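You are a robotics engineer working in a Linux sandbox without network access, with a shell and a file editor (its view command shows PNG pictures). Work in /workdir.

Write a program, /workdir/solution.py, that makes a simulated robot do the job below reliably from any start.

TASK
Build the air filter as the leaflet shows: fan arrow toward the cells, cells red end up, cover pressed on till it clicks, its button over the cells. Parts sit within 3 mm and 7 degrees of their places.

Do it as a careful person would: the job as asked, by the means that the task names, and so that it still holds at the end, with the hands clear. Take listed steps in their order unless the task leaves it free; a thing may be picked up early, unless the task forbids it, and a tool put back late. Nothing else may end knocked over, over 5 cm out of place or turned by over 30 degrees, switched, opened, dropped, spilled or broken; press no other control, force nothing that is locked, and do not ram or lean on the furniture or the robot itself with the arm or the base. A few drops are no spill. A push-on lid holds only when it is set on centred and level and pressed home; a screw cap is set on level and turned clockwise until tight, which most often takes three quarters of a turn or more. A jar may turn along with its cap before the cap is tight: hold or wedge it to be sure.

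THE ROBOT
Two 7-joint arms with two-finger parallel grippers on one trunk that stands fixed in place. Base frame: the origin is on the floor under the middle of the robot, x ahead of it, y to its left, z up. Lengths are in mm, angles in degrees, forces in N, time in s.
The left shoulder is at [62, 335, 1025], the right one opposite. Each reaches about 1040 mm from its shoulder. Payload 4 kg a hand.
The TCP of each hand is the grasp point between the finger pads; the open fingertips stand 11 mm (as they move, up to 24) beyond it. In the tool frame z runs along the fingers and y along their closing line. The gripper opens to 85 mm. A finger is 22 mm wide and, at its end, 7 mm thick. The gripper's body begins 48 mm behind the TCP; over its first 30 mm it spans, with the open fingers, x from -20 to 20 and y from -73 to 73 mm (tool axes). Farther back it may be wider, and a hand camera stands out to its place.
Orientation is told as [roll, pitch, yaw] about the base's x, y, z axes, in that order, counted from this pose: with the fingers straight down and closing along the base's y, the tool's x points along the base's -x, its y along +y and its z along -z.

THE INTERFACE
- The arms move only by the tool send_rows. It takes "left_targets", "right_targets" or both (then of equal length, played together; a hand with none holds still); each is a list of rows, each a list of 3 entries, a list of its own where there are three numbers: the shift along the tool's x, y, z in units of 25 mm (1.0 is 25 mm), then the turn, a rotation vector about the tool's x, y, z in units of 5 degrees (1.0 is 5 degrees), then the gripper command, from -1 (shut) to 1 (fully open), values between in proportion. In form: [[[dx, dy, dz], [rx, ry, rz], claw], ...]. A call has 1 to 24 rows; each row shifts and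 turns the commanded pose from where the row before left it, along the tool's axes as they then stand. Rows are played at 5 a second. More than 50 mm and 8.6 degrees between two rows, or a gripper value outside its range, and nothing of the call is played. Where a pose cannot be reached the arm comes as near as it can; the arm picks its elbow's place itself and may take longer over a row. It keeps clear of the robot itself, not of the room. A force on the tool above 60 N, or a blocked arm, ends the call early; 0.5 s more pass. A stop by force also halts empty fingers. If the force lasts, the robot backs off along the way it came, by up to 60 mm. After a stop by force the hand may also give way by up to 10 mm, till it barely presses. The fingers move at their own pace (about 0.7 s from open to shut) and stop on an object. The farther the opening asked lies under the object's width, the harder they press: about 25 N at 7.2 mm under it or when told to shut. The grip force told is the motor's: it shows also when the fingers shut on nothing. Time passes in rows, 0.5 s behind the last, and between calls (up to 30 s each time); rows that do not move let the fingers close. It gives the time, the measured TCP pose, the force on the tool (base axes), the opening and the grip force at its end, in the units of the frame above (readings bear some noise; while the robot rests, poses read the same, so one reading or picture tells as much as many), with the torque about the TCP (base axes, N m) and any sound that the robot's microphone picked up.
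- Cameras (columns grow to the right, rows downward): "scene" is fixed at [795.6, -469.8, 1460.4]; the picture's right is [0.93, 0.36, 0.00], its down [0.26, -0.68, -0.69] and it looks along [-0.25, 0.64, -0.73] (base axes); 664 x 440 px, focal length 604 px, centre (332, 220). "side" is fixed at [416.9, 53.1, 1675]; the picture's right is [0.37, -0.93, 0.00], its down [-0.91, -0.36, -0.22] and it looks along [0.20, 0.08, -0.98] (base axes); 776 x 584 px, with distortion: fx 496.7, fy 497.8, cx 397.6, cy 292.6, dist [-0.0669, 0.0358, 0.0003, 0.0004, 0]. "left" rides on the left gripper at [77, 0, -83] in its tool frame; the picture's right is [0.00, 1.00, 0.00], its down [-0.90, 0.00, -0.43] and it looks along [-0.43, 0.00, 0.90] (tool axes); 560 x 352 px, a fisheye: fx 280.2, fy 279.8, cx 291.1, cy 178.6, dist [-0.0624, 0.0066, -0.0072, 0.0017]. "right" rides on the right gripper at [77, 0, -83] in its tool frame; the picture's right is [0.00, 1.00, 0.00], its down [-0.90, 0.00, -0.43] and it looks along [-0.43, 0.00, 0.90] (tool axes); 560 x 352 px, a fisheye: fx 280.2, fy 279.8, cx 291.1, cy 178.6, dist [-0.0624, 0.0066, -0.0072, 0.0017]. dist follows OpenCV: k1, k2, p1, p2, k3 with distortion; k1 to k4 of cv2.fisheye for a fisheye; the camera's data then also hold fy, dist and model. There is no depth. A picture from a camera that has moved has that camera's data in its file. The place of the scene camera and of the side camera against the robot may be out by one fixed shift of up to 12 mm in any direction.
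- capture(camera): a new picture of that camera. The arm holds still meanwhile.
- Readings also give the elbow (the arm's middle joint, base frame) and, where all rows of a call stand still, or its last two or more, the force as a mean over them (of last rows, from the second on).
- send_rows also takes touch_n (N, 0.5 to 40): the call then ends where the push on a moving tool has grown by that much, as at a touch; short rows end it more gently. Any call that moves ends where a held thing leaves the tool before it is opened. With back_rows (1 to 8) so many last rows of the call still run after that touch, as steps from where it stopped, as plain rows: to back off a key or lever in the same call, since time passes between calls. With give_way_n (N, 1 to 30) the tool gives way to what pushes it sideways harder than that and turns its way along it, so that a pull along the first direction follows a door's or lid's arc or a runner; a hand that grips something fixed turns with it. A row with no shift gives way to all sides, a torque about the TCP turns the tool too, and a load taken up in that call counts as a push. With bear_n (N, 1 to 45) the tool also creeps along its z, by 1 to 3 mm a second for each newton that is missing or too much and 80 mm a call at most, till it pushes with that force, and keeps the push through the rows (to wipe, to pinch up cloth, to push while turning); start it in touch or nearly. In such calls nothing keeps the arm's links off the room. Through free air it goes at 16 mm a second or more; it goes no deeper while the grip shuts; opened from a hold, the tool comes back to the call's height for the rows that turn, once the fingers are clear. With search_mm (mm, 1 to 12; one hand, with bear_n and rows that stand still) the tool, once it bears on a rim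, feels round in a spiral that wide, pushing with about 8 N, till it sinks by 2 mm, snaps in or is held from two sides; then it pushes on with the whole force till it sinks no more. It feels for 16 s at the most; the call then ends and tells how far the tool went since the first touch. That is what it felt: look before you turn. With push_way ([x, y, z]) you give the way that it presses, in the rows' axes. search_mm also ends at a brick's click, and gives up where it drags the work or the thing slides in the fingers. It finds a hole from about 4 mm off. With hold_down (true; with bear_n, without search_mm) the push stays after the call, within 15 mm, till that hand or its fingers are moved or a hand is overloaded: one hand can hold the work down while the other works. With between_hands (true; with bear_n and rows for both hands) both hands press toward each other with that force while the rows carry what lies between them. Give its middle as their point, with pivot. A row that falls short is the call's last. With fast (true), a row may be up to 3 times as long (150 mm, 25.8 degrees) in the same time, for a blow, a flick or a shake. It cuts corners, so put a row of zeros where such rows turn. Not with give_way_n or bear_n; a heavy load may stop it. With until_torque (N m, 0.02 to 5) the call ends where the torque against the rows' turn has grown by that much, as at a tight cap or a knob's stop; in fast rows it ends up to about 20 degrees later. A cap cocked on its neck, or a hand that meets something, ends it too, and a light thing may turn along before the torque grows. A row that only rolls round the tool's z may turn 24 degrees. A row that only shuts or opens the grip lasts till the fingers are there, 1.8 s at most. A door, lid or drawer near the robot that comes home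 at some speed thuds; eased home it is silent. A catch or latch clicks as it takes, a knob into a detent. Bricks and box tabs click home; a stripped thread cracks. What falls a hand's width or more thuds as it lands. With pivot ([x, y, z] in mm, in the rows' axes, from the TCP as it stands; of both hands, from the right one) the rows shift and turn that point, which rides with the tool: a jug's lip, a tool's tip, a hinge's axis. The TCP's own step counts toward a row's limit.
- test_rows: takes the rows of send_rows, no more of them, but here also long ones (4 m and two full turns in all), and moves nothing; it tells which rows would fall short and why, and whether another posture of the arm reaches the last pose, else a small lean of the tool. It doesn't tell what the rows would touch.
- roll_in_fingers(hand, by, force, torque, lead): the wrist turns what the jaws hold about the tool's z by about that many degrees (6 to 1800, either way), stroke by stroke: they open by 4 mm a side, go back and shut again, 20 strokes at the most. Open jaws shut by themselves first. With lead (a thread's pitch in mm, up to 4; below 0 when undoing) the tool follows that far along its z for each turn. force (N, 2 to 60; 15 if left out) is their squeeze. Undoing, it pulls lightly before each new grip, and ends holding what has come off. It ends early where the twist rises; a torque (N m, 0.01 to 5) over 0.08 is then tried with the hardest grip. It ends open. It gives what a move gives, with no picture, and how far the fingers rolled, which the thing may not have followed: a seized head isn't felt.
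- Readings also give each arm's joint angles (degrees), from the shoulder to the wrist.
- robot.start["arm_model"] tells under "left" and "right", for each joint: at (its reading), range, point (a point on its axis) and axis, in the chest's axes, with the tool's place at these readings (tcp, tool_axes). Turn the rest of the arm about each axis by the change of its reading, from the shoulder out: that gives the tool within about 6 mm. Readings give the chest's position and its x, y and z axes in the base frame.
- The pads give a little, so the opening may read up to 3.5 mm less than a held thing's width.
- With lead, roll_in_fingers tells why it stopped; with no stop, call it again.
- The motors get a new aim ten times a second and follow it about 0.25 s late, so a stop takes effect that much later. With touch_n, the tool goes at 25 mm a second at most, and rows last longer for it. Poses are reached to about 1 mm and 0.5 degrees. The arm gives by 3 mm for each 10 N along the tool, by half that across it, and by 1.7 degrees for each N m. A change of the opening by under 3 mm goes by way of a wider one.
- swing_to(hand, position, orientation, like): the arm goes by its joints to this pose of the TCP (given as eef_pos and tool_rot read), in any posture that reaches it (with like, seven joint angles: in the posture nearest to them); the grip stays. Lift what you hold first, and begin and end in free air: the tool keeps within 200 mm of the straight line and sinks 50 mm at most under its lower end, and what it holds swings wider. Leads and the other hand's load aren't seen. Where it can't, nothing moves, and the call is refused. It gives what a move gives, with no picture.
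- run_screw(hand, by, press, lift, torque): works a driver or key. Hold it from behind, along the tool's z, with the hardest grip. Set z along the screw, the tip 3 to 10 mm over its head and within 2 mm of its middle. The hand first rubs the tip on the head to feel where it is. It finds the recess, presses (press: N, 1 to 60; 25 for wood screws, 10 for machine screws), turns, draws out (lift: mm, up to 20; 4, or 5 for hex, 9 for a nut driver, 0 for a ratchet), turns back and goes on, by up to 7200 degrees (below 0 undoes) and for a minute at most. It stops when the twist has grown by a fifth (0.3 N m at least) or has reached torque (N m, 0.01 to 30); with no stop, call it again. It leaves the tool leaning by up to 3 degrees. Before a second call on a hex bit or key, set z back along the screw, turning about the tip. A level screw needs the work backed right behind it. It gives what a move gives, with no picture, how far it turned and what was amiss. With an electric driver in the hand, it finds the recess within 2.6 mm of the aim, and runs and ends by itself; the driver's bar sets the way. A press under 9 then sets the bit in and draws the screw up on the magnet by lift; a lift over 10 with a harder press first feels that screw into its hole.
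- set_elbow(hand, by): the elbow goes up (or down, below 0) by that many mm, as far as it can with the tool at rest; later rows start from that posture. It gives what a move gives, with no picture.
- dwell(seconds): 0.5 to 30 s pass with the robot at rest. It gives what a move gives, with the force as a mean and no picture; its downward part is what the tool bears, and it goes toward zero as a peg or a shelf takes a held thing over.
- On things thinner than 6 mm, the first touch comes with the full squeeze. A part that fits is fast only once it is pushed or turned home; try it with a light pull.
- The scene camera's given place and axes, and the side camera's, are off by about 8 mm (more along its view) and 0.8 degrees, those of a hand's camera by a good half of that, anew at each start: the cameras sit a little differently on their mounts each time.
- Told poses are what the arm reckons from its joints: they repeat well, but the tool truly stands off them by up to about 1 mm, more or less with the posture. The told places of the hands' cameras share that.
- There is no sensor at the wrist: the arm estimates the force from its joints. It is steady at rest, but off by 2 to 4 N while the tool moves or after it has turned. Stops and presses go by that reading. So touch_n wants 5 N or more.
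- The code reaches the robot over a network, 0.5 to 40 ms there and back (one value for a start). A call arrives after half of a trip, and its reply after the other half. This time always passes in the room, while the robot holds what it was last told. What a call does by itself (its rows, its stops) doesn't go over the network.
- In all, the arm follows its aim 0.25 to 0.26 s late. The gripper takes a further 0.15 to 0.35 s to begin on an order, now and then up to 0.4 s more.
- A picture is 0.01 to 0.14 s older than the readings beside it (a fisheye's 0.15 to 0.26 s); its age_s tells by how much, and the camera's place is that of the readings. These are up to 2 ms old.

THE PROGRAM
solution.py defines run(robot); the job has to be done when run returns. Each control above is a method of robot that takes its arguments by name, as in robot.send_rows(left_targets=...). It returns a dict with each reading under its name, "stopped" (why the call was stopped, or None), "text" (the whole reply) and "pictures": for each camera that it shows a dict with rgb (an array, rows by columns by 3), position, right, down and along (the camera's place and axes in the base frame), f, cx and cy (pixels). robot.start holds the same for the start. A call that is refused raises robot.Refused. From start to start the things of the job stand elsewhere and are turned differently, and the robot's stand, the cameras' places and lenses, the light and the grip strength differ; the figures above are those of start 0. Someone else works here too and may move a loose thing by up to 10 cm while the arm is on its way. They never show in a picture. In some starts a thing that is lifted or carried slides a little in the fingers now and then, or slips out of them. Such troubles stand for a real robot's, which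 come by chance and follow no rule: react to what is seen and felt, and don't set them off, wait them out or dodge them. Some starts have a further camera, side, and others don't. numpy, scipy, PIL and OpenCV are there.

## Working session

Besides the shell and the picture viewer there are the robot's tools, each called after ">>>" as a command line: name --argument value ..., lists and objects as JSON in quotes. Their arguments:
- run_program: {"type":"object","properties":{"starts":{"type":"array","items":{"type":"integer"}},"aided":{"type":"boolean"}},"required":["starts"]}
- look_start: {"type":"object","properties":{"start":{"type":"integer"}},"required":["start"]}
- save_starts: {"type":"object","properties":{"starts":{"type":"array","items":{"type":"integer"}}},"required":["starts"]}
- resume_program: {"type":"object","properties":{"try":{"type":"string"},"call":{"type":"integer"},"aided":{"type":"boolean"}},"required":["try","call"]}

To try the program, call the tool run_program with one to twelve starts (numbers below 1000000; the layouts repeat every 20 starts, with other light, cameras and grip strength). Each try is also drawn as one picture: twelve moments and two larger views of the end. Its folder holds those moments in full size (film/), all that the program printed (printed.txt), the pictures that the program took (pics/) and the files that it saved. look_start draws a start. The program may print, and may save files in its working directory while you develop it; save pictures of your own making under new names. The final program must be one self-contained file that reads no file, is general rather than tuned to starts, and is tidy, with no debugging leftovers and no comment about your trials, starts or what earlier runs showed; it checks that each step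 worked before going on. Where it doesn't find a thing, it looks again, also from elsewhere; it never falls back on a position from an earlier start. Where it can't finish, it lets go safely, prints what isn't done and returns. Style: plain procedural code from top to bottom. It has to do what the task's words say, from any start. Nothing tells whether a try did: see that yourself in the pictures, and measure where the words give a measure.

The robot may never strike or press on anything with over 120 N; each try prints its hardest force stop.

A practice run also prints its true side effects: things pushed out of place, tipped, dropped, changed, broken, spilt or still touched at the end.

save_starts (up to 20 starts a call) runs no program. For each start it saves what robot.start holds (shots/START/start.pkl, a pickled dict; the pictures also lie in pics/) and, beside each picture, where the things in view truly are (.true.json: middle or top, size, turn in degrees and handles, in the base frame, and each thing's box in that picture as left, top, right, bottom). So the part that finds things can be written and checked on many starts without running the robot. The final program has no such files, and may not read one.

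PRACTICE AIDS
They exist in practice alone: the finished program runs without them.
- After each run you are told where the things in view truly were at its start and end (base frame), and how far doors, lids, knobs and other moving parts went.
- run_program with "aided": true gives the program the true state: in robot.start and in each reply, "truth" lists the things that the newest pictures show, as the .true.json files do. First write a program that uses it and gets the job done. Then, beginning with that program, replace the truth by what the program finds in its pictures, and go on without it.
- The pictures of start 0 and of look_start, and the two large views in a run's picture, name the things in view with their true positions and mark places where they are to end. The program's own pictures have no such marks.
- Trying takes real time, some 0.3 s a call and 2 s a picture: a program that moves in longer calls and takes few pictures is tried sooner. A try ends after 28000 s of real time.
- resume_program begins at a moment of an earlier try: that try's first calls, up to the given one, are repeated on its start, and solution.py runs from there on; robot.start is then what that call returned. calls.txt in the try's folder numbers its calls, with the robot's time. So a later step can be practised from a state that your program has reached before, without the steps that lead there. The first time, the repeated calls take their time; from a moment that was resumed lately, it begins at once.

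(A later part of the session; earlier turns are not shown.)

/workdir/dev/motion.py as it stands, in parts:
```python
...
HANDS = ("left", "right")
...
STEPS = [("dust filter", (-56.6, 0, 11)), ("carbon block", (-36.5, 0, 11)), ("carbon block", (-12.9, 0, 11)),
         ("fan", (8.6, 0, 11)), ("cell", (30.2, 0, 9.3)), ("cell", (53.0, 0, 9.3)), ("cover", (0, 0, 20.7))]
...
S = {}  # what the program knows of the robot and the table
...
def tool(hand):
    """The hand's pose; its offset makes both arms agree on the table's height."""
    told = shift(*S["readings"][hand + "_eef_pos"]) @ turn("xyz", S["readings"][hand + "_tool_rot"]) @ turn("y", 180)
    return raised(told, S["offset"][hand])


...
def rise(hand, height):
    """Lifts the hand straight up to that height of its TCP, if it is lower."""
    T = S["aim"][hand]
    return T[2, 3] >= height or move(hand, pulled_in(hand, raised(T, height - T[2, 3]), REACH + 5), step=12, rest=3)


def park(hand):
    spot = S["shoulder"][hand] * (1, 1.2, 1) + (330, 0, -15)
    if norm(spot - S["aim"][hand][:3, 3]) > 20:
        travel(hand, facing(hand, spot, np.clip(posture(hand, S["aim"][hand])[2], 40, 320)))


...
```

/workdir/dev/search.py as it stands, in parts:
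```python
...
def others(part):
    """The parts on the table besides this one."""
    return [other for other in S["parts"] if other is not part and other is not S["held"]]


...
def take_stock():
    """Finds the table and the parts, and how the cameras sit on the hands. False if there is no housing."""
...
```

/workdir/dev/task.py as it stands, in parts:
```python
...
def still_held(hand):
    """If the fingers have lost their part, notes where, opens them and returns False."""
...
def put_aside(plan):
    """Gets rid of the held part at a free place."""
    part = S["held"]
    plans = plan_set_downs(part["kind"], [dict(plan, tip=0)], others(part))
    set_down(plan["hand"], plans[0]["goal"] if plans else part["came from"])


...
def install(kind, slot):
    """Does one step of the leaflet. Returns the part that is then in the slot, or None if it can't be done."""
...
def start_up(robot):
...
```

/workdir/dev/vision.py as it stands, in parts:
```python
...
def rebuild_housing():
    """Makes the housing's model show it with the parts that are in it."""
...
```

```bash
cd /workdir; cat dev/search.py dev/plan.py
```

```text
# ---------------------------------------------------------------- finding the parts

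LEAST = {"housing": 0.22, "cover": 0.22, "carbon block": 0.36, "fan": 0.23, "cell": 0.2, "dust filter": 0.3}
WORK_AREA = (600, 20)
SURVEY = [(480, 170, 955, 30), (620, 180, 970, 100), (680, 100, 945, 180), (600, 0, 970, 255), (470, 40, 945, 325)]
CLOSE_UPS = [(320, -20, 95), (250, 0, 85), (180, 20, 85), (110, 0, 85), (40, 0, 105)]  # twist, lean, height
UPRIGHT, FLAT = np.eye(4), turn("y", 90)
QUARTERS = [turn("x", degrees) for degrees in (0, 90, 180, 270)]
RESTS = {"housing": [UPRIGHT], "cover": QUARTERS, "dust filter": [UPRIGHT, FLAT], "carbon block": [UPRIGHT, FLAT],
         "fan": [rest @ quarter for quarter in QUARTERS for rest in (UPRIGHT, FLAT)], "cell": [UPRIGHT, FLAT, QUARTERS[2]]}
CUBE = [nudge(np.r_[0, 0, 0, spin.as_rotvec(degrees=True)]) for spin in Rotation.create_group("O")]


def others(part):
    """The parts on the table besides this one."""
    return [other for other in S["parts"] if other is not part and other is not S["held"]]


def ranked(fits):
    return sorted(fits, key=lambda found: -found["quality"])


def apart(part, around):
    """Whether the part keeps out of the others; the cover is hollow and may be over them."""
    core = corners(part["kind"], 3) * (1 if part["kind"] == "cover" else 0.6)
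    return clearance(apply(part["pose"], core), around) > (-3 if part["kind"] == "cover" else 0)


def best_fit(part, views, around):
    """The part fitted where it rests, whichever way round matches best."""
    kind = part["kind"]
    if part.get("aslant"):
        return fit(part, views, around, (2, 2, 1, 2, 2, 3))
    if kind == "cell" and slant(part["pose"]) < 45:
        return fit(part, views, around, (4, 4, 0, 0, 0, 0))
    flips = [UPRIGHT] if kind in ("dust filter", "carbon block") else [UPRIGHT, turn("x" if kind == "cell" else "z", 180)]
    found = ranked(fit(dict(part, pose=part["pose"] @ flip), views, around, (4, 4, 0, 0, 0, 6)) for flip in flips)[0]
    return dict(found, pose=along_pleats(found, views)) if kind == "dust filter" else found


def detect(kind, views, around, centre, half, rests):
    """Parts of that kind that the views show on the table apart from the known ones, the best match first."""
    guesses = [guess for rest in rests for guess in candidates(kind, rest, views, centre, half, 6 if kind == "dust filter" else 4)]
    fits = [best_fit(guess, views, around) for guess in guesses if clearance(guess["pose"][None, :3, 3], around) > 3]
    return ranked(dict(found, aslant=False) for found in fits if found["quality"] >= LEAST[kind] and apart(found, around))


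def detect_aslant(kind, views, around, centre):
    """Like detect, for a part that lies in or on something or leans on it. The best guesses are bred on in rounds."""
    random = np.random.default_rng(0)
    twins = [cube for cube in CUBE if np.allclose(np.abs(cube[:3, :3]) @ SIZE[kind], SIZE[kind])]
    pool = [guess for rest in RESTS[kind][:2] for level in range(4, 46, 8) for guess in candidates(kind, rest, views, centre, 110, 3, level)]
    for keep, turns in ((len(pool), [UPRIGHT]), (3, twins), (8, 25), (4, 12), (1, twins)):
        if np.isscalar(turns):
            turns = [nudge(np.r_[0, 0, 0, random.normal(0, turns, 3)]) for _ in range(6)]
        fits = [fit(dict(part, pose=part["pose"] @ T), views, around, (5, 5, 7, 14, 14, 10)) for part in pool[:keep] for T in turns]
        pool = ranked(found for found in fits + pool if "quality" in found and apart(found, around))
    return [dict(found, aslant=True) for found in pool[:1] if found["quality"] >= LEAST[kind]]


def confirm(part, views):
    """Refits the part at or near the place where it is thought to be; False if the views don't show it there."""
    kind = part["kind"]
    found = best_fit(part, views, others(part))
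    if found["quality"] < 2 * LEAST[kind] and not part.get("aslant"):
        rivals = detect(kind, views, others(part), part["pose"][:3, 3], 110, RESTS[kind])
        found = rivals[0] if rivals and rivals[0]["quality"] > 1.1 * found["quality"] else found
    if found["quality"] >= LEAST[kind]:
        part.update(found)
    return found["quality"] >= LEAST[kind]


def sweep(hand, offset=0):
    """Pictures of the whole work area from one hand."""
    side, views = 1 if hand == "left" else -1, []
    free_hand(hand)
    for x, y, z, twist in SURVEY:
        pose = facing(hand, (x - offset, 20 + side * (y - offset), z), 180 + side * (twist - 180))
        travel(hand, pulled_in(hand, pose, 705))
        views.append(look(hand))
    return views


def take_stock():
    """Finds the table and the parts, and how the cameras sit on the hands. False if there is no housing."""
    views = []
    for offset in (0, 60):
        for hand in HANDS:
            views += sweep(hand, offset)
            calibrate_on_fingers([view for view in views if view["hand"] == hand])
        found = find_table(views) and detect("housing", views, [], WORK_AREA, 400, [UPRIGHT])
        if found:
            break
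    else:
        return False
    S["housing"] = found[0]
    S["parts"] = [found[0]]
    for kind in ("cover", "carbon block", "fan", "cell", "dust filter"):
        wanted = sum(step[0] == kind for step in STEPS)
        for part in detect(kind, views, S["parts"], WORK_AREA, 400, [UPRIGHT]):
            if wanted and clearance(part["pose"][None, :3, 3], S["parts"]) > 3:
                S["parts"].append(part)
                wanted -= 1
        if kind in ("cover", "cell"):
            adjust(views, S["parts"], (5, 4, 3, 2))
    places = np.float32([part["pose"][:2, 3] for part in S["parts"]])
    S["bench"] = cv2.convexHull(places)
    heights = {}
    for hand in HANDS[::-1]:
        free_hand(hand)
        own = [view for view in views if view["hand"] == hand]
        for twist, lean, height in CLOSE_UPS:
            spot = pulled_in(hand, tool_at((*places.mean(0), S["table"] + height), 0), 620)[:3, 3]
            travel(hand, facing(hand, spot, twist if hand == "left" else 360 - twist, lean) @ shift(25, 0, 0))
            own.append(look(hand))
        adjust(own, S["parts"], (6, 5, 4, 3, 3, 2, 2))
        heights[hand] = S["table"]
    S["offset"] = {hand: S["table"] - heights[hand] for hand in HANDS}
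    return True


def relocate(part, hand):
    """Looks for a part that isn't where it was: close by first, then all over. False if it isn't found."""
    kind, centre, views = part["kind"], part["pose"][:3, 3], []
    for height, twists in ((130, (180, 60, 300)), (200, (120, 240))):
        for twist in twists:
            pose = facing(hand, (*centre[:2], max(S["table"] + height, top_of(part) + 50)), twist) @ shift(-20, 0, 0)
            travel(hand, pulled_in(hand, pose, 705))
            views.append(look_past_load(hand))
        found = detect(kind, views, others(part), centre, height + 20, RESTS[kind])
        if found and found[0]["quality"] > 1.7 * LEAST[kind]:
            break
    else:
        rivals = [] if part is S["housing"] else detect_aslant(kind, views, others(part), centre)
        found = rivals if rivals and (not found or rivals[0]["quality"] > 1.15 * found[0]["quality"]) else found
    if found:
        part.update(found[0])
    return bool(found) or not S["held"] and search_everywhere(part)


def search_everywhere(part):
    views = sweep("left", 30) + sweep("right", 30)
    found = detect(part["kind"], views, others(part), WORK_AREA, 400, RESTS[part["kind"]])
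    if found:
        part.update(found[0])
    return bool(found)


def look_past_load(hand):
    """A picture. A held part is checked in it for having shifted or slid down in the fingers, and then blanked out."""
    view, part = look(hand), S["held"]
    if not part:
        return view
    axes = turn("z", heading(view["tool"]))[:3, :3]
    steady = fit(dict(part, pose=view["tool"] @ part["in hand"]), [view], others(part), (0, 1.4, 0, 0, 0, 0), axes)
    slid = fit(steady, [view], others(part), (0.7, 0.5, 9, 0, 0, 0), axes)
    sunk = steady["pose"][2, 3] - slid["pose"][2, 3] > 1.5 and slid["quality"] > 1.25 * steady["quality"]
    part.update(slid if sunk else steady)
    part["in hand"] = inv(view["tool"]) @ part["pose"]
    return without(view, part)


# ---------------------------------------------------------------- choosing how to grip and where to put down

WRIST_POINTS = np.vstack([[(50 * np.cos(a), 50 * np.sin(a), z) for a in np.arange(12) * np.pi / 6 for z in (-85, -130, -200)],
                          box_grid((-24, -77, -80), (24, 77, -45), 4),
                          apply(shift(77, 0, -83) @ turn("y", -25), box_grid((-26, -26, -42), (32, 26, 8), 4))])


def gripper_points(width):
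    tip, half = fingertip(width), width / 2
    points = [(x, side * (half + out), tip - back) for side in (-1, 1) for x in (-11, -4, 4, 11)
              for back in range(0, 40, 6) for out in (0, 7 + back / 5)]
    points += [(x, side * (half + out), tip - 44) for side in (-1, 1) for x in (-18, 18) for out in (8, 26)]
    return np.vstack([points, WRIST_POINTS])


def strain(hand, T):
    """How near the arm comes to its limits at T and above it; infinite beyond them."""
    if not (in_reach(hand, T) and in_reach(hand, raised(T, LIFT))):
        return np.inf
    reach, _, twist = posture(hand, T)
    across = -T[1, 3] if hand == "left" else T[1, 3]
    return max(0, abs(twist - 180) - 130) / 5 + max(0, reach - 690) / 8 + max(0, across - 100) / 30 + slant(T) ** 2 / 40 + slant(T) / 4


def crowding(T, width, gap, around):
    """How near the gripper comes to the parts at T, shut on that width or open by gap; infinite if it would touch."""
    points = apply(T, np.vstack([gripper_points(width), gripper_points(width + gap)]))
    room = clearance(points, [part for part in around if norm(part["pose"][:2, 3] - T[:2, 3]) < 260])
    return 20 / room if room > 1.2 and points[:, 2].min() > S["table"] + 1.5 else np.inf


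def uprightness(kind, pose):
    """1 for a part that stands upright, less by 1 for each quarter turn that it takes to stand it up."""
    if kind in ("dust filter", "carbon block"):
        return abs(pose[2, 2])
    return pose[2, 2] - abs(pose[2, 1]) * (kind == "cover")


def grasps(part, around):
    """The ways to grip the part from above, cheapest first. A way's frame has the fingers closing along its y."""
    kind, pose, ways = part["kind"], part["pose"], []
    upright = uprightness(kind, pose) > 0.7
    upmost = max((pose @ cube)[2, 2] for cube in CUBE) - 1e-6
    for spin, cube in itertools.product(range(0, 90, 18) if kind == "cell" and slant(pose) < 45 else [0], CUBE):
        size = np.abs(cube[:3, :3].T) @ SIZE[kind]
        if (pose @ cube)[2, 2] < upmost or size[1] > 60:
            continue
        frame = turn("z", spin) @ cube
        full = {"cell": 12.5, "cover": 20}.get(kind, 14.5) if upright else min(size[2] - 2.5, 20)
        holds = [(full, 14), (full, 8), (0.7 * full, 8), (6, 8)] if part.get("aslant") else [(full, 14), (full, 8)]
        for lean, along in itertools.product(range(-36, 37, 6) if upright else range(-60, 61, 10), (0, -3, 3, -6, 6)):
            for rank, (depth, gap) in enumerate(holds):
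                height = size[2] / 2 - depth + 11 * abs(np.sin(np.radians(lean)))
                grip = frame @ tool_at((along, 0, height), 0, lean) @ shift(0, 0, -fingertip(size[1]))
                costs = {hand: strain(hand, pose @ grip) + abs(along) + 25 * rank for hand in HANDS}
                if min(costs.values()) == np.inf or clearance(apply(pose @ grip, WRIST_POINTS), [part]) < 3:
                    break
                crowded = 2 * crowding(pose @ grip, size[1], gap, around)
                if crowded < np.inf:
                    ways += [dict(hand=hand, frame=frame, grip=grip, size=size, gap=gap, cost=cost + crowded) for hand, cost in costs.items()]
                    break
    return sorted((way for way in ways if way["cost"] < np.inf), key=lambda way: way["cost"])


def seat_cost(kind, way, T):
    """The cost of working at the housing with the tool at T."""
    cost = strain(way["hand"], T)
    return cost + crowding(T, way["size"][1], 8, [S["housing"]]) if cost < np.inf and kind != "cover" else cost


def alignment(kind, seat):
    """1 for a part that is turned as it has to be in the housing, less for one that isn't."""
    lengthwise = {"cell": 1, "fan": seat[0, 0], "cover": seat[0, 0]}.get(kind, abs(seat[0, 0]))
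    return min(lengthwise, uprightness(kind, seat))


def plan_insertion(kind, slot, ways):
    """The cheapest of the ways that goes straight into the slot, with the part's seat in the housing's frame."""
    best = None
    for way, flip in itertools.product(ways, (0, 180)):
        if best and way["cost"] > best["cost"]:
            break
        seat = shift(*slot) @ turn("z", flip) @ inv(way["frame"])
        if alignment(kind, seat) > 0.9:
            target = S["housing"]["pose"] @ seat @ way["grip"]
            cost = way["cost"] + seat_cost(kind, way, target)
            if cost < (best["cost"] if best else np.inf):
                best = dict(way, seat=seat, target=target, cost=cost)
    return best


def free_spots(kind, around):
    """Roomy places among those that the parts came from, as near to both shoulders as can be."""
    grid = level_grid(S["bench"].mean((0, 1)), 240, 30, S["table"] + 10).reshape(-1, 3)
    spots = [(max(norm(spot - S["shoulder"][hand]) for hand in HANDS), clearance(spot[None], around) - norm(SIZE[kind][:2]) / 2, spot)
             for spot in grid if cv2.pointPolygonTest(S["bench"], spot[:2].tolist(), True) > -10]
    spots.sort(key=lambda spot: max(spot[0], 680) / 3 - min(spot[1], 60))
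    return [spot for _, room, spot in spots if room > 15][:6]


def plan_set_downs(kind, ways, around):
    """Ways to put the part on the table, tipped by each way's tip, cheapest first."""
    plans = []
    for (rank, spot), yaw in itertools.product(enumerate(free_spots(kind, around)), range(0, 360, 30)):
        options = []
        for way in ways:
            height = way["size"][0 if way["tip"] else 2]
            goal = shift(*spot[:2], S["table"] + height / 2) @ turn("z", yaw) @ turn("y", way["tip"]) @ inv(way["frame"])
            cost = strain(way["hand"], goal @ way["grip"])
            if cost < np.inf:
                cost += way["cost"] + rank + crowding(goal @ way["grip"], way["size"][1], 14, around)
                options.append(dict(way, goal=goal, cost=cost))
        plans += sorted(options, key=lambda plan: plan["cost"])[:1]
    return sorted((plan for plan in plans if plan["cost"] < np.inf), key=lambda plan: plan["cost"])


def plan_move(part, slot, around, relay=True):
    """The next move for the part: into its slot, or upright again, or to a place from which one of these works."""
    kind, ways = part["kind"], grasps(part, around)
    plan = not part.get("aslant") and plan_insertion(kind, slot, ways)
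    if plan:
        return plan
    tipping = [dict(way, tip=tip) for way in ways for tip in (-90, 90)
               if uprightness(kind, turn("y", tip) @ inv(way["frame"])) > uprightness(kind, inv(way["frame"])) + 0.5
               and (turn("y", tip) @ inv(way["frame"]) @ way["grip"])[2, 2] < -0.49]
    plans = plan_set_downs(kind, tipping[:24], around) if tipping else []
    if plans or not relay:
        return plans[0] if plans else None
    plans = plan_set_downs(kind, [dict(way, tip=0) for way in ways[:8]], around)
    return next((plan for plan in plans[:30] if plan_move(dict(kind=kind, pose=plan["goal"]), slot, around, False)), None)
```

```bash
cd /workdir; cat dev/task.py; cat dev/debug.py dev/drop.py
```

```text
# ---------------------------------------------------------------- picking and placing

def holding(hand):
    """Whether the fingers still stand apart by the held part's width."""
    return -6 < opening(hand) - S["held"]["width"] < 3


def still_held(hand):
    """If the fingers have lost their part, notes where, opens them and returns False."""
    part = S["held"]
    if holding(hand):
        return True
    part.update(pose=shift(*(tool(hand) @ part["in hand"])[:2, 3], S["table"] + 20), astray=True)
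    S["held"] = None
    set_opening(hand, max(part["width"], opening(hand)) + 8)
    rise(hand, S["table"] + 110)
    return False


def let_go(hand):
    """Opens a little and draws the hand up."""
    part, S["held"] = S["held"], None
    set_opening(hand, part["width"] + 8)
    rise(hand, max(tool(hand)[2, 3], top_of(part)) + LIFT)


def pick(part, plan):
    """Looks at the part from above, grips it and lifts it. False if it isn't as planned or isn't held."""
    hand, grip, width = plan["hand"], plan["grip"], plan["size"][1]
    free_hand(hand)
    planned = part["pose"] @ grip
    travel(hand, raised(planned, LIFT))
    if not confirm(part, [look(hand)]):
        part["astray"] = True
        return False
    T = part["pose"] @ grip
    if differ(T, planned):
        return False
    S["claw"][hand] = (width + plan["gap"]) / 42.5 - 1
    move(hand, raised(T, LIFT), rest=3)
    move(hand, T, step=5, touch_n=8)
    if tool(hand)[2, 3] - T[2, 3] > 3:
        rise(hand, T[2, 3] + LIFT)
        part["astray"] = True
        return False
    settle(hand, T, [(0, 0, 20)])
    set_opening(hand, width - 9)
    play(hand, [S["aim"][hand]] * 2)
    part.update({"hand": hand, "width": width, "came from": part["pose"], "in hand": inv(grip), "aslant": False})
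    S["held"] = part
    if holding(hand):
        view, gripped = look(hand), tool(hand) @ inv(grip)
        gripped[2, 3] = part["pose"][2, 3]
        part.update(fit(dict(part, pose=gripped), [view], others(part), (2, 1, 0, 0, 0, 0), turn("z", heading(T))[:3, :3]))
        part["in hand"] = inv(view["tool"]) @ part["pose"]
        rise(hand, T[2, 3] + LIFT)
    return still_held(hand)


def carry(hand, pose):
    """Carries the held part to that pose, or as near as the arm reaches. False if it is lost on the way."""
    travel(hand, pulled_in(hand, pose @ inv(S["held"]["in hand"])), step=20)
    return still_held(hand)


def height_above(hand, pose):
    return (tool(hand) @ S["held"]["in hand"])[2, 3] - pose[2, 3]


def lower(hand, pose):
    """Lowers the held part until it touches, to 4 mm under the pose at the most. True if it got down to the pose."""
    move(hand, raised(S["aim"][hand], -height_above(hand, pose) - 4), step=2, touch_n=7)
    return height_above(hand, pose) < 3


def set_down(hand, goal):
    """Stands the held part on the table."""
    part = S["held"]
    height = max(LIFT, tool(hand)[2, 3] - (goal @ inv(part["in hand"]))[2, 3])
    rise(hand, (goal @ inv(part["in hand"]))[2, 3] + height)
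    if not (still_held(hand) and carry(hand, raised(goal, height))):
        return
    look_past_load(hand)
    if move(hand, raised(goal, 12) @ inv(part["in hand"]), step=5, touch_n=8):
        lower(hand, goal)
    if still_held(hand):
        part["astray"] = abs(height_above(hand, goal)) > 4
        part["pose"] = shift(*(tool(hand) @ part["in hand"] - goal)[:2, 3], 0) @ goal
        let_go(hand)


def put_aside(plan):
    """Gets rid of the held part at a free place."""
    part = S["held"]
    plans = plan_set_downs(part["kind"], [dict(plan, tip=0)], others(part))
    set_down(plan["hand"], plans[0]["goal"] if plans else part["came from"])


def approach(plan):
    """Brings the held part to just over its seat, checking the housing's place on the way. False if that fails."""
    hand, seat, part, housing = plan["hand"], plan["seat"], S["held"], S["housing"]
    kind = part["kind"]
    beside = [housing["pose"] @ shift(0, side * (40 + SIZE[kind][1]), LIFT) @ seat for side in (-1, 1)]
    if not carry(hand, min(beside, key=lambda pose: (not in_reach(hand, pose @ plan["grip"]), norm(pose[:3, 3] - tool(hand)[:3, 3])))):
        return False
    housing["astray"] = not (confirm(housing, [look_past_load(hand)]) or relocate(housing, hand))
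    if not still_held(hand) or housing["astray"]:
        return False
    T = housing["pose"] @ seat @ plan["grip"]
    if differ(T, plan["target"]) and seat_cost(kind, plan, T) == np.inf:
        return False
    if not carry(hand, raised(housing["pose"], LIFT) @ seat):
        return False
    S["clicked"] = False
    over = raised(seat, 18 - seat[2, 3] + SIZE[kind][2] / 2)
    if not move(hand, housing["pose"] @ over @ inv(part["in hand"]), step=5, rest=3, touch_n=7) and not still_held(hand):
        return False
    fitted = fit(housing, [look_past_load(hand)], [], (1.4, 1.4, 0, 0, 0, 1))
    if height_above(hand, housing["pose"] @ over) > 3:
        return False
    if fitted["seen"] > 80:
        if fitted["quality"] < LEAST["housing"]:
            return False
        housing.update(fitted)
    underside = corners(kind)[apply(seat, corners(kind))[:, 2] < seat[2, 3]]
    settle(hand, housing["pose"] @ over @ inv(part["in hand"]), apply(part["in hand"], underside))
    return still_held(hand)


def push_home(hand, goal):
    """Lowers the held part into its seat, feeling for the way in if it sticks. True if it is home; the cover must click."""
    if not lower(hand, goal) and holding(hand):
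        look_past_load(hand)
        if height_above(hand, goal) >= 3 and not S["clicked"]:
            press(hand, 8, 2, search_mm=4)
    if not still_held(hand):
        return False
    if S["held"]["kind"] != "cover":
        return height_above(hand, goal) < 3
    if S["clicked"] or height_above(hand, goal) < 4:
        press(hand, 25, 8)
        if not S["clicked"]:
            press(hand, 40, 8)
    return S["clicked"]


def insert(plan):
    """Sets the held part into its seat and lets go of it there. If that fails, the hand ends empty all the same."""
    hand, part = plan["hand"], S["held"]
    for _ in range(3):
        if approach(plan) and push_home(hand, S["housing"]["pose"] @ plan["seat"]):
            part["pose"] = S["housing"]["pose"] @ plan["seat"]
            let_go(hand)
            return True
        if S["held"]:
            rise(hand, tool(hand)[2, 3] + LIFT - height_above(hand, S["housing"]["pose"] @ plan["seat"]))
        if not S["held"] or not still_held(hand):
            return False
    put_aside(plan)
    return False


def sits_in(part, slot, hand):
    """Whether the hand's camera shows the part in that slot."""
    kind, housing, view = part["kind"], S["housing"], look(hand)
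    if kind != "cover":
        housing.update(fit(housing, [without(view, part)], [], (1.4, 1.4, 0, 0, 0, 1)))
    place = housing["pose"] @ shift(*slot)
    found = fit(dict(kind=kind, pose=place), [view], [housing], (1.4, 1.4, 1, 0, 0, 0 if kind == "cell" else 1))
    return found["quality"] >= (0.14 if kind == "cell" else 0.24) and norm(found["pose"][:3, 3] - place[:3, 3]) < 2.8


def lies_home(part, slot):
    """Whether the part, as it was last seen, is in that slot."""
    seat = inv(S["housing"]["pose"]) @ part["pose"]
    return norm(seat[:3, 3] - slot) < 2.2 and alignment(part["kind"], seat) > 0.99 and (part["kind"] != "cover" or S["clicked"])


def install(kind, slot):
    """Does one step of the leaflet. Returns the part that is then in the slot, or None if it can't be done."""
    for _ in range(18):
        loose = [part for part in S["parts"] if part["kind"] == kind]
        astray = [part for part in [S["housing"]] + loose if part.get("astray")]
        if not loose:
            part = dict(kind=kind)
            if not search_everywhere(part):
                return None
            S["parts"].append(part)
        elif astray:
            part = astray[0]
            hand = min(HANDS, key=lambda hand: norm(part["pose"][:3, 3] - S["shoulder"][hand]))
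            free_hand(hand)
            part["astray"] = False
            if not relocate(part, hand):
                if part is S["housing"]:
                    return None
                S["parts"] = others(part)
            elif lies_home(part, slot):
                return part
        else:
            plans = [(plan, part) for part in loose for plan in [plan_move(part, slot, others(part))] if plan]
            if not plans:
                return None
            plan, part = min(plans, key=lambda pair: (not pair[1].get("aslant"), "goal" in pair[0], pair[0]["cost"]))
            if not pick(part, plan):
                continue
            if "goal" in plan:
                set_down(plan["hand"], plan["goal"])
            elif insert(plan):
                if sits_in(part, slot, plan["hand"]):
                    return part
                part["astray"] = True
    return None


def start_up(robot):
    chest, axes = np.array(robot.start["chest position"]), np.array(robot.start["chest axes"])
    S.update(robot=robot, readings=dict(robot.start), clicked=False, held=None, parts=[], placed=[], table=0.0)
    S["offset"] = {hand: 0.0 for hand in HANDS}
    S["shoulder"] = {hand: chest + np.array(robot.start["arm_model"][hand]["point"][1]) @ axes for hand in HANDS}
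    S["aim"] = {hand: tool(hand) for hand in HANDS}
    S["claw"] = {hand: 1.0 for hand in HANDS}
    S["mount"] = {hand: np.eye(4) for hand in HANDS}
    rebuild_housing()


def run(robot):
    start_up(robot)
    if take_stock():
        for kind, slot in STEPS:
            part = install(kind, slot)
            if not part:
                break
            S["parts"] = others(part)
            S["placed"].append((kind, slot))
            rebuild_housing()
    for hand in HANDS:
        park(hand)
    missing = [kind for kind, _ in STEPS[len(S["placed"]):]]
    print("Not fitted: " + ", ".join(missing) if missing else "The air filter is built.")


# ================= DEV ONLY
import pickle, time, copy
LOG, NOTES = [], []
NAMES = {'filter housing':'housing','dust filter':'dust filter','carbon block':'carbon block','filter fan':'fan','battery cell':'cell','filter cover':'cover'}
def say(*a, loud=False):
    s = '%.0f ' % S['readings'].get('t', 0) + ' '.join(str(np.round(x, 2)) if isinstance(x, (float, np.ndarray)) else str(x) for x in a)
    NOTES.append(s)
    if loud: print(s[:200])
def look(hand):
    r = S['robot'].capture(camera=hand); import inspect
    p = dict(r['pictures'][hand]); fr = inspect.stack()
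    p.update(tag='<'.join([f.function for f in fr[1:6] if f.function != 'g'][:3]).replace('look_past_load<look_past_load', 'load'), hand=hand, truth=r.get('truth', []), tool=tool(hand), opening=opening(hand), t=S['readings'].get('t'),
             state=copy.deepcopy({k: S.get(k) for k in ('mount', 'offset', 'table', 'parts', 'placed', 'held', 'housing', 'bench', 'shoulder')}))
    LOG.append(p); say('PIC', len(LOG) - 1, p['tag'])
    return new_view(p, hand, tool(hand), opening(hand))
def terr(part):
    c = [t for p in LOG[-1:] for t in p['truth'] if NAMES.get(t['name']) == part['kind']]
    if not c or 'pose' not in part: return ''
    t = min(c, key=lambda t: norm(np.array(t['centre']) - part['pose'][:3, 3]))
    return 'err %s tilt %s' % (np.round(part['pose'][:3, 3] - t['centre'], 1), t['tilt'])
def wrapf(name, show):
    f = globals()[name]
    def g(*a, **k):
        r = f(*a, **k); show(r, *a, **k); return r
    globals()[name] = g
wrapf('confirm', lambda r, part, views: say('confirm', part['kind'], r, float(part.get('quality', 0)), part.get('seen'), terr(part), loud=not r))
wrapf('relocate', lambda r, part, hand: say('RELOCATE', part['kind'], r, float(part.get('quality', 0)), part['pose'][:3, 3], part['pose'][2, :3].round(1), 'ASLANT' * bool(part.get('aslant')), terr(part), loud=True))
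wrapf('search_everywhere', lambda r, part: say('SEARCH', part['kind'], r, loud=True))
wrapf('plan_move', lambda r, part, slot, around, relay=True: relay and say('plan', part['kind'], r and (r['hand'], 'goal' in r and ('tip', r['tip']), round(r['cost']), round(slant(part['pose'] @ r['grip']))), loud=not r or 'goal' in r))
wrapf('pick', lambda r, part, plan: say('pick', part['kind'], r, opening(plan['hand']), S['readings'][plan['hand'] + '_gripper_force'], loud=not r))
wrapf('lower', lambda r, hand, pose: say('lower', S['held']['kind'], float(height_above(hand, pose)), S['readings'][hand + '_force'], S['clicked']))
wrapf('approach', lambda r, plan: r or say('APPROACH failed', loud=bool(S['held'])))
wrapf('push_home', lambda r, hand, goal: r or say('PUSH failed', S['held'] and float(height_above(hand, goal)), loud=True))
wrapf('press', lambda r, hand, n, rows, **k: say('press', n, S['clicked'], [l for l in S['readings']['text'].splitlines() if not l.startswith(('left_', 'right_', 'chest', 't:'))], 'z %.1f' % tool(hand)[2, 3]))
wrapf('settle', lambda r, hand, T, pts: say('settle', float(norm((apply(T, pts) - apply(tool(hand), pts))[:, :2], axis=1).max())))
wrapf('still_held', lambda r, hand: r or say('LOST', (inv(S['housing']['pose']) @ tool(hand))[:2, 3].round(), loud=True))
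wrapf('insert', lambda r, plan: say('insert', r, S['clicked']))
wrapf('put_aside', lambda r, plan: say('PUT ASIDE', loud=True))
wrapf('fit', lambda r, *a: S.update(lastfit=r))
wrapf('sits_in', lambda r, part, slot, hand: say('sits', part['kind'], r, float(S['lastfit']['quality']), S['lastfit']['seen'], (inv(S['housing']['pose']) @ S['lastfit']['pose'])[:3, 3] - slot, terr(S['lastfit']), loud=not r))
wrapf('take_stock', lambda r: say('stock', r, float(S['table']), S['offset'], [(p['kind'][:3], round(float(p['quality']), 2)) for p in S['parts']], loud=len(S['parts']) < 8))
_play = play
def play(hand, poses, **o):
    r = _play(hand, poses, **o); R = S['readings']
    if not r and 'bear_n' not in o:
        odd = 'touch_n' not in o and 'left the tool' not in (R['stopped'] or '')
        say('stop', (R['stopped'] or R['text'][-150:])[:110], tool(hand)[:3, 3], loud=odd)
    return r
_lpl = look_past_load
def look_past_load(hand):
    h = S['held'] and S['held']['in hand'].copy(); v = _lpl(hand)
    if S['held']: say('inhand', S['held']['in hand'][:3, 3], float(S['held']['quality']), terr(S['held']))
    if S['held'] and abs(h - S['held']['in hand'])[2, 3] > 1:
        d = S['held']['in hand']; say('SLID', S['held']['kind'], d[:3, 3] - h[:3, 3], float(rotation_vector(d @ inv(h))[1]), terr(S['held']))
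    return v
_run = run
def run(robot):
    try: _run(robot)
    finally:
        pickle.dump(LOG, open('log.pkl', 'wb')); open('notes.txt', 'w').write('\n'.join(NOTES))


# ================= DEV ONLY: drop parts over the housing
_approach = approach
DROPS = {}
def approach(plan):
    hand, part, n = plan['hand'], S['held'], len(S['placed'])
    rng = S.setdefault('rng', np.random.default_rng(int(S['housing']['pose'][0, 3] * 1000)))
    first = S.setdefault('first', FIRST(rng))
    if n >= first and DROPS.get(n, 0) < NDROP:
        DROPS[n] = DROPS.get(n, 0) + 1
        pose = S['housing']['pose'] @ shift(rng.uniform(-55, 55) * (0.5 if n == 6 else 1), rng.uniform(-20, 20), rng.uniform(45, LIFT)) @ turn('z', rng.uniform(-30, 30)) @ shift(*-plan['seat'][:2, 3], 0) @ plan['seat']
        if carry(hand, raised(pose, 10)) and carry(hand, pose):
            set_opening(hand, part['width'] + 5); say('DROP', part['kind'], loud=True)
            still_held(hand)
        return False
    return _approach(plan)
FIRST = lambda rng: rng.integers(0, 7)
NDROP = 1
```

```bash
cd /workdir; python - <<'E'
import re
s=open('dev/task.py').read()
s=s.replace('''    part.update({"hand": hand, "width": width, "came from": part["pose"], "in hand": inv(grip), "aslant": False})''',
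'''    part.update({"plan": plan, "width": width, "came from": part["pose"], "in hand": inv(grip), "aslant": False})''')
old=s[s.index('def run(robot):'):]
new='''def build():
    """Follows the leaflet for as long as each step works."""
    for kind, slot in STEPS:
        part = install(kind, slot)
        if not part:
            return
        S["parts"] = others(part)
        S["placed"].append((kind, slot))
        rebuild_housing()


def withdraw():
    """Puts down what is still held and takes both hands up and away."""
    S["aim"] = {hand: tool(hand) for hand in HANDS}
    if S["held"] and still_held(S["held"]["plan"]["hand"]):
        put_aside(S["held"]["plan"])
    for hand in HANDS:
        rise(hand, S["table"] + 110)
        park(hand)


def run(robot):
    start_up(robot)
    try:
        if take_stock():
            build()
    except robot.Refused as refusal:
        print("The robot refused a move:", refusal)
    withdraw()
    missing = [kind for kind, _ in STEPS[len(S["placed"]):]]
    print("Not fitted: " + ", ".join(missing) if missing else "The air filter is built.")
'''
s=s.replace(old,new)
open('dev/task.py','w').write(s)
E
grep -n '"hand"\]' dev/*.py | grep -v '^dev/t[0-9]' | grep -v 'view\[' | grep -v 'plan\["hand"\]' | grep -v 'way\["hand"\]' | head; sh dev/build.sh dev/debug.py dev/drop.py; cat dev/off.py dev/t31.py dev/t32.py; ls runs | tail -30
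```

```text
dev/camera_mat.py:109:    hand, agreeing = views[0]["hand"], 0.0
dev/task.py:243:    if S["held"] and still_held(S["held"]["plan"]["hand"]):
1298 solution.py
import pickle, sys, time, glob, os
sys.path.insert(0, '/workdir/dev')
for f in ('motion', 'camera', 'vision', 'search', 'plan', 'task'):
    if os.path.exists(f'/workdir/dev/{f}.py'): exec(compile(open(f'/workdir/dev/{f}.py').read(), f, 'exec'))
from sheet import sheet
np.set_printoptions(suppress=True, linewidth=200)
NAMES = {'filter housing':'housing','dust filter':'dust filter','carbon block':'carbon block','filter fan':'fan','battery cell':'cell','filter cover':'cover'}
RUNS = ['runs/004_start0'] + [f'runs/005_start{k}' for k in (1,3,6,12,13,16)]
NEW = sorted(glob.glob('runs/007_*'))
def load(run, cal=True):
    L = pickle.load(open(run+'/log.pkl','rb'))
    S['mount'] = {h: np.eye(4) for h in HANDS}; S['offset'] = {h: 0 for h in HANDS}
    if cal:
        c = pickle.load(open(run+'/cal.pkl','rb')); S['mount'] = c['mount']; S['table'] = c['table']; S['calibrated'] = set(HANDS)
    return L
def V(p): return new_view(p, p['hand'], p['tool'], p['opening'])
def truth(p): return [dict(kind=NAMES[t['name']], pose=shift(*t['centre'])@turn('z', t['yaw']), tilt=t['tilt']) for t in p['truth'] if t['name'] in NAMES]
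def overlay(view, parts, k=3, crop=None, rgb=None):
    im=cv2.resize(np.uint8(255*(view['image']/255.).clip(0,1)**0.8),None,fx=k,fy=k,interpolation=cv2.INTER_CUBIC)
    for part in parts:
        others=[o for o in parts if o is not part]
        g,s=edge_profiles(view,part,others,[np.eye(4)],3)
        if not len(g): continue
        off,w=nearest_edges(g,1.5); pts,ways=visible_edges(view,part,others); px=project(view,pts); al=project(view,pts+ways)-px; al/=norm(al,axis=1)[:,None]+1e-6; ac=al[:,::-1]*np.float32([1,-1])
        for u,a,o,ww in zip(px,ac,off,w):
            P=lambda q:tuple(np.int32((q+0.5)*k*16).tolist())
            cv2.circle(im,P(u),20,(255,255,0) if ww>0.3 else (255,0,255),-1,cv2.LINE_AA,4)
            if ww>0.3: cv2.line(im,P(u),P(u+a*o*4),(255,0,0),1,cv2.LINE_AA,4)
    if crop is not None:
        c=np.int32((project(view,crop[0])+.5)*k); im=np.pad(im,((crop[2],)*2,(crop[1],)*2,(0,0)))[c[1]:c[1]+2*crop[2],c[0]:c[0]+2*crop[1]]
    return im
def restore(p):
    import copy
    S.update(copy.deepcopy(p['state'])); rebuild_housing()
def logof(run): return pickle.load(open(run+'/log.pkl','rb'))

def V2(p):
    v=V(p); v['tool']=raised(p['tool'],S['offset'][p['hand']]); mask_gripper(v); return v
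def load3(run):
    L=load(run); S.update(pickle.load(open(run+'/cal3.pkl','rb'))); return L
def nearest(T,kind,p):
    c=[q for q in T if q['kind']==kind]
    return min(c,key=lambda q:norm(q['pose'][:3,3]-p)) if c else None
exec(open('dev/off.py').read())
L=logof(sys.argv[1]); t0,t1=float(sys.argv[2]),float(sys.argv[3]); ims=[];lab=[]
for i,p in enumerate(L):
    if t0<=p['t']<=t1 and (len(sys.argv)<5 or not any(k in p['tag'] for k in sys.argv[4:])):
        ims.append(p['rgb']); lab.append('%d %.0f %s'%(i,p['t'],p['tag'][:18]))
print(len(ims)); sheet(ims[:16],'v/a.png',4,0.8,lab)
exec(open('dev/off.py').read())
# replay the relocate calls of some runs offline
def replay(run):
    L=logof(run); i=0
    while i<len(L):
        if 'relocate' in L[i]['tag'] and 'sweep' not in L[i]['tag']:
            j=i
            while j<len(L) and 'relocate' in L[j]['tag'] and 'sweep' not in L[j]['tag'] and j<i+5: j+=1
            restore(L[i]); views=[V(p) for p in L[i:j]]
            if not S['held']:
                kind=STEPS[len(S['placed'])][0]; c=np.mean([v['tool'][:3,3] for v in views],0)
                part=min([q for q in S['parts'] if q['kind']==kind],key=lambda q:norm(q['pose'][:2,3]-c[:2])); t0=time.time()
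                S['housing']=S['parts'][0]
                a=detect(kind,views,others(part),part['pose'][:3,3],220 if len(views)>3 else 150,RESTS[kind]); t1=time.time()
                b=detect_aslant(kind,views,others(part),part['pose'][:3,3]) if len(views)>3 else []
                def sh(f):
                    if not f: return '-'
                    f=f[0]; t=nearest(truth(L[j-1]),kind,f['pose'][:3,3])
                    return 'q%.2f e%.1f tilt %.0f/%s'%(f['quality'],norm(t['pose'][:3,3]-f['pose'][:3,3]),np.degrees(np.arccos(np.clip(f['pose'][2,2],-1,1))),t['tilt'])
                pl=''
                if a or b:
                    f=max(a[:1]+b,key=lambda f:f['quality']*(1 if f['aslant'] else 1.15)); part.update(f); t2=time.time(); r=plan_move(part,STEPS[len(S['placed'])][1],others(part))
                    pl='plan %s %.0fs'%(r and (r['hand'],r.get('tip'),round(r['cost']),r['gap']),time.time()-t2)
                print(run[9:],L[i]['t'],kind,len(views),'| table',sh(a),'%.0fs'%(t1-t0),'| aslant',sh(b),'%.0fs'%(time.time()-t1),pl,flush=True)
            i=j
        else: i+=1
for r in sys.argv[1:]: replay(r)
007_start34
007_start35
007_start37
007_start39
008_start0
009_start1
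010_start0
010_start1
010_start12
010_start13
010_start3
010_start6
011_start10
011_start11
011_start14
011_start15
011_start17
011_start18
011_start2
011_start4
011_start5
011_start7
011_start8
011_start9
012_start1
012_start11
012_start2
012_start5
012_start7
012_start8
```

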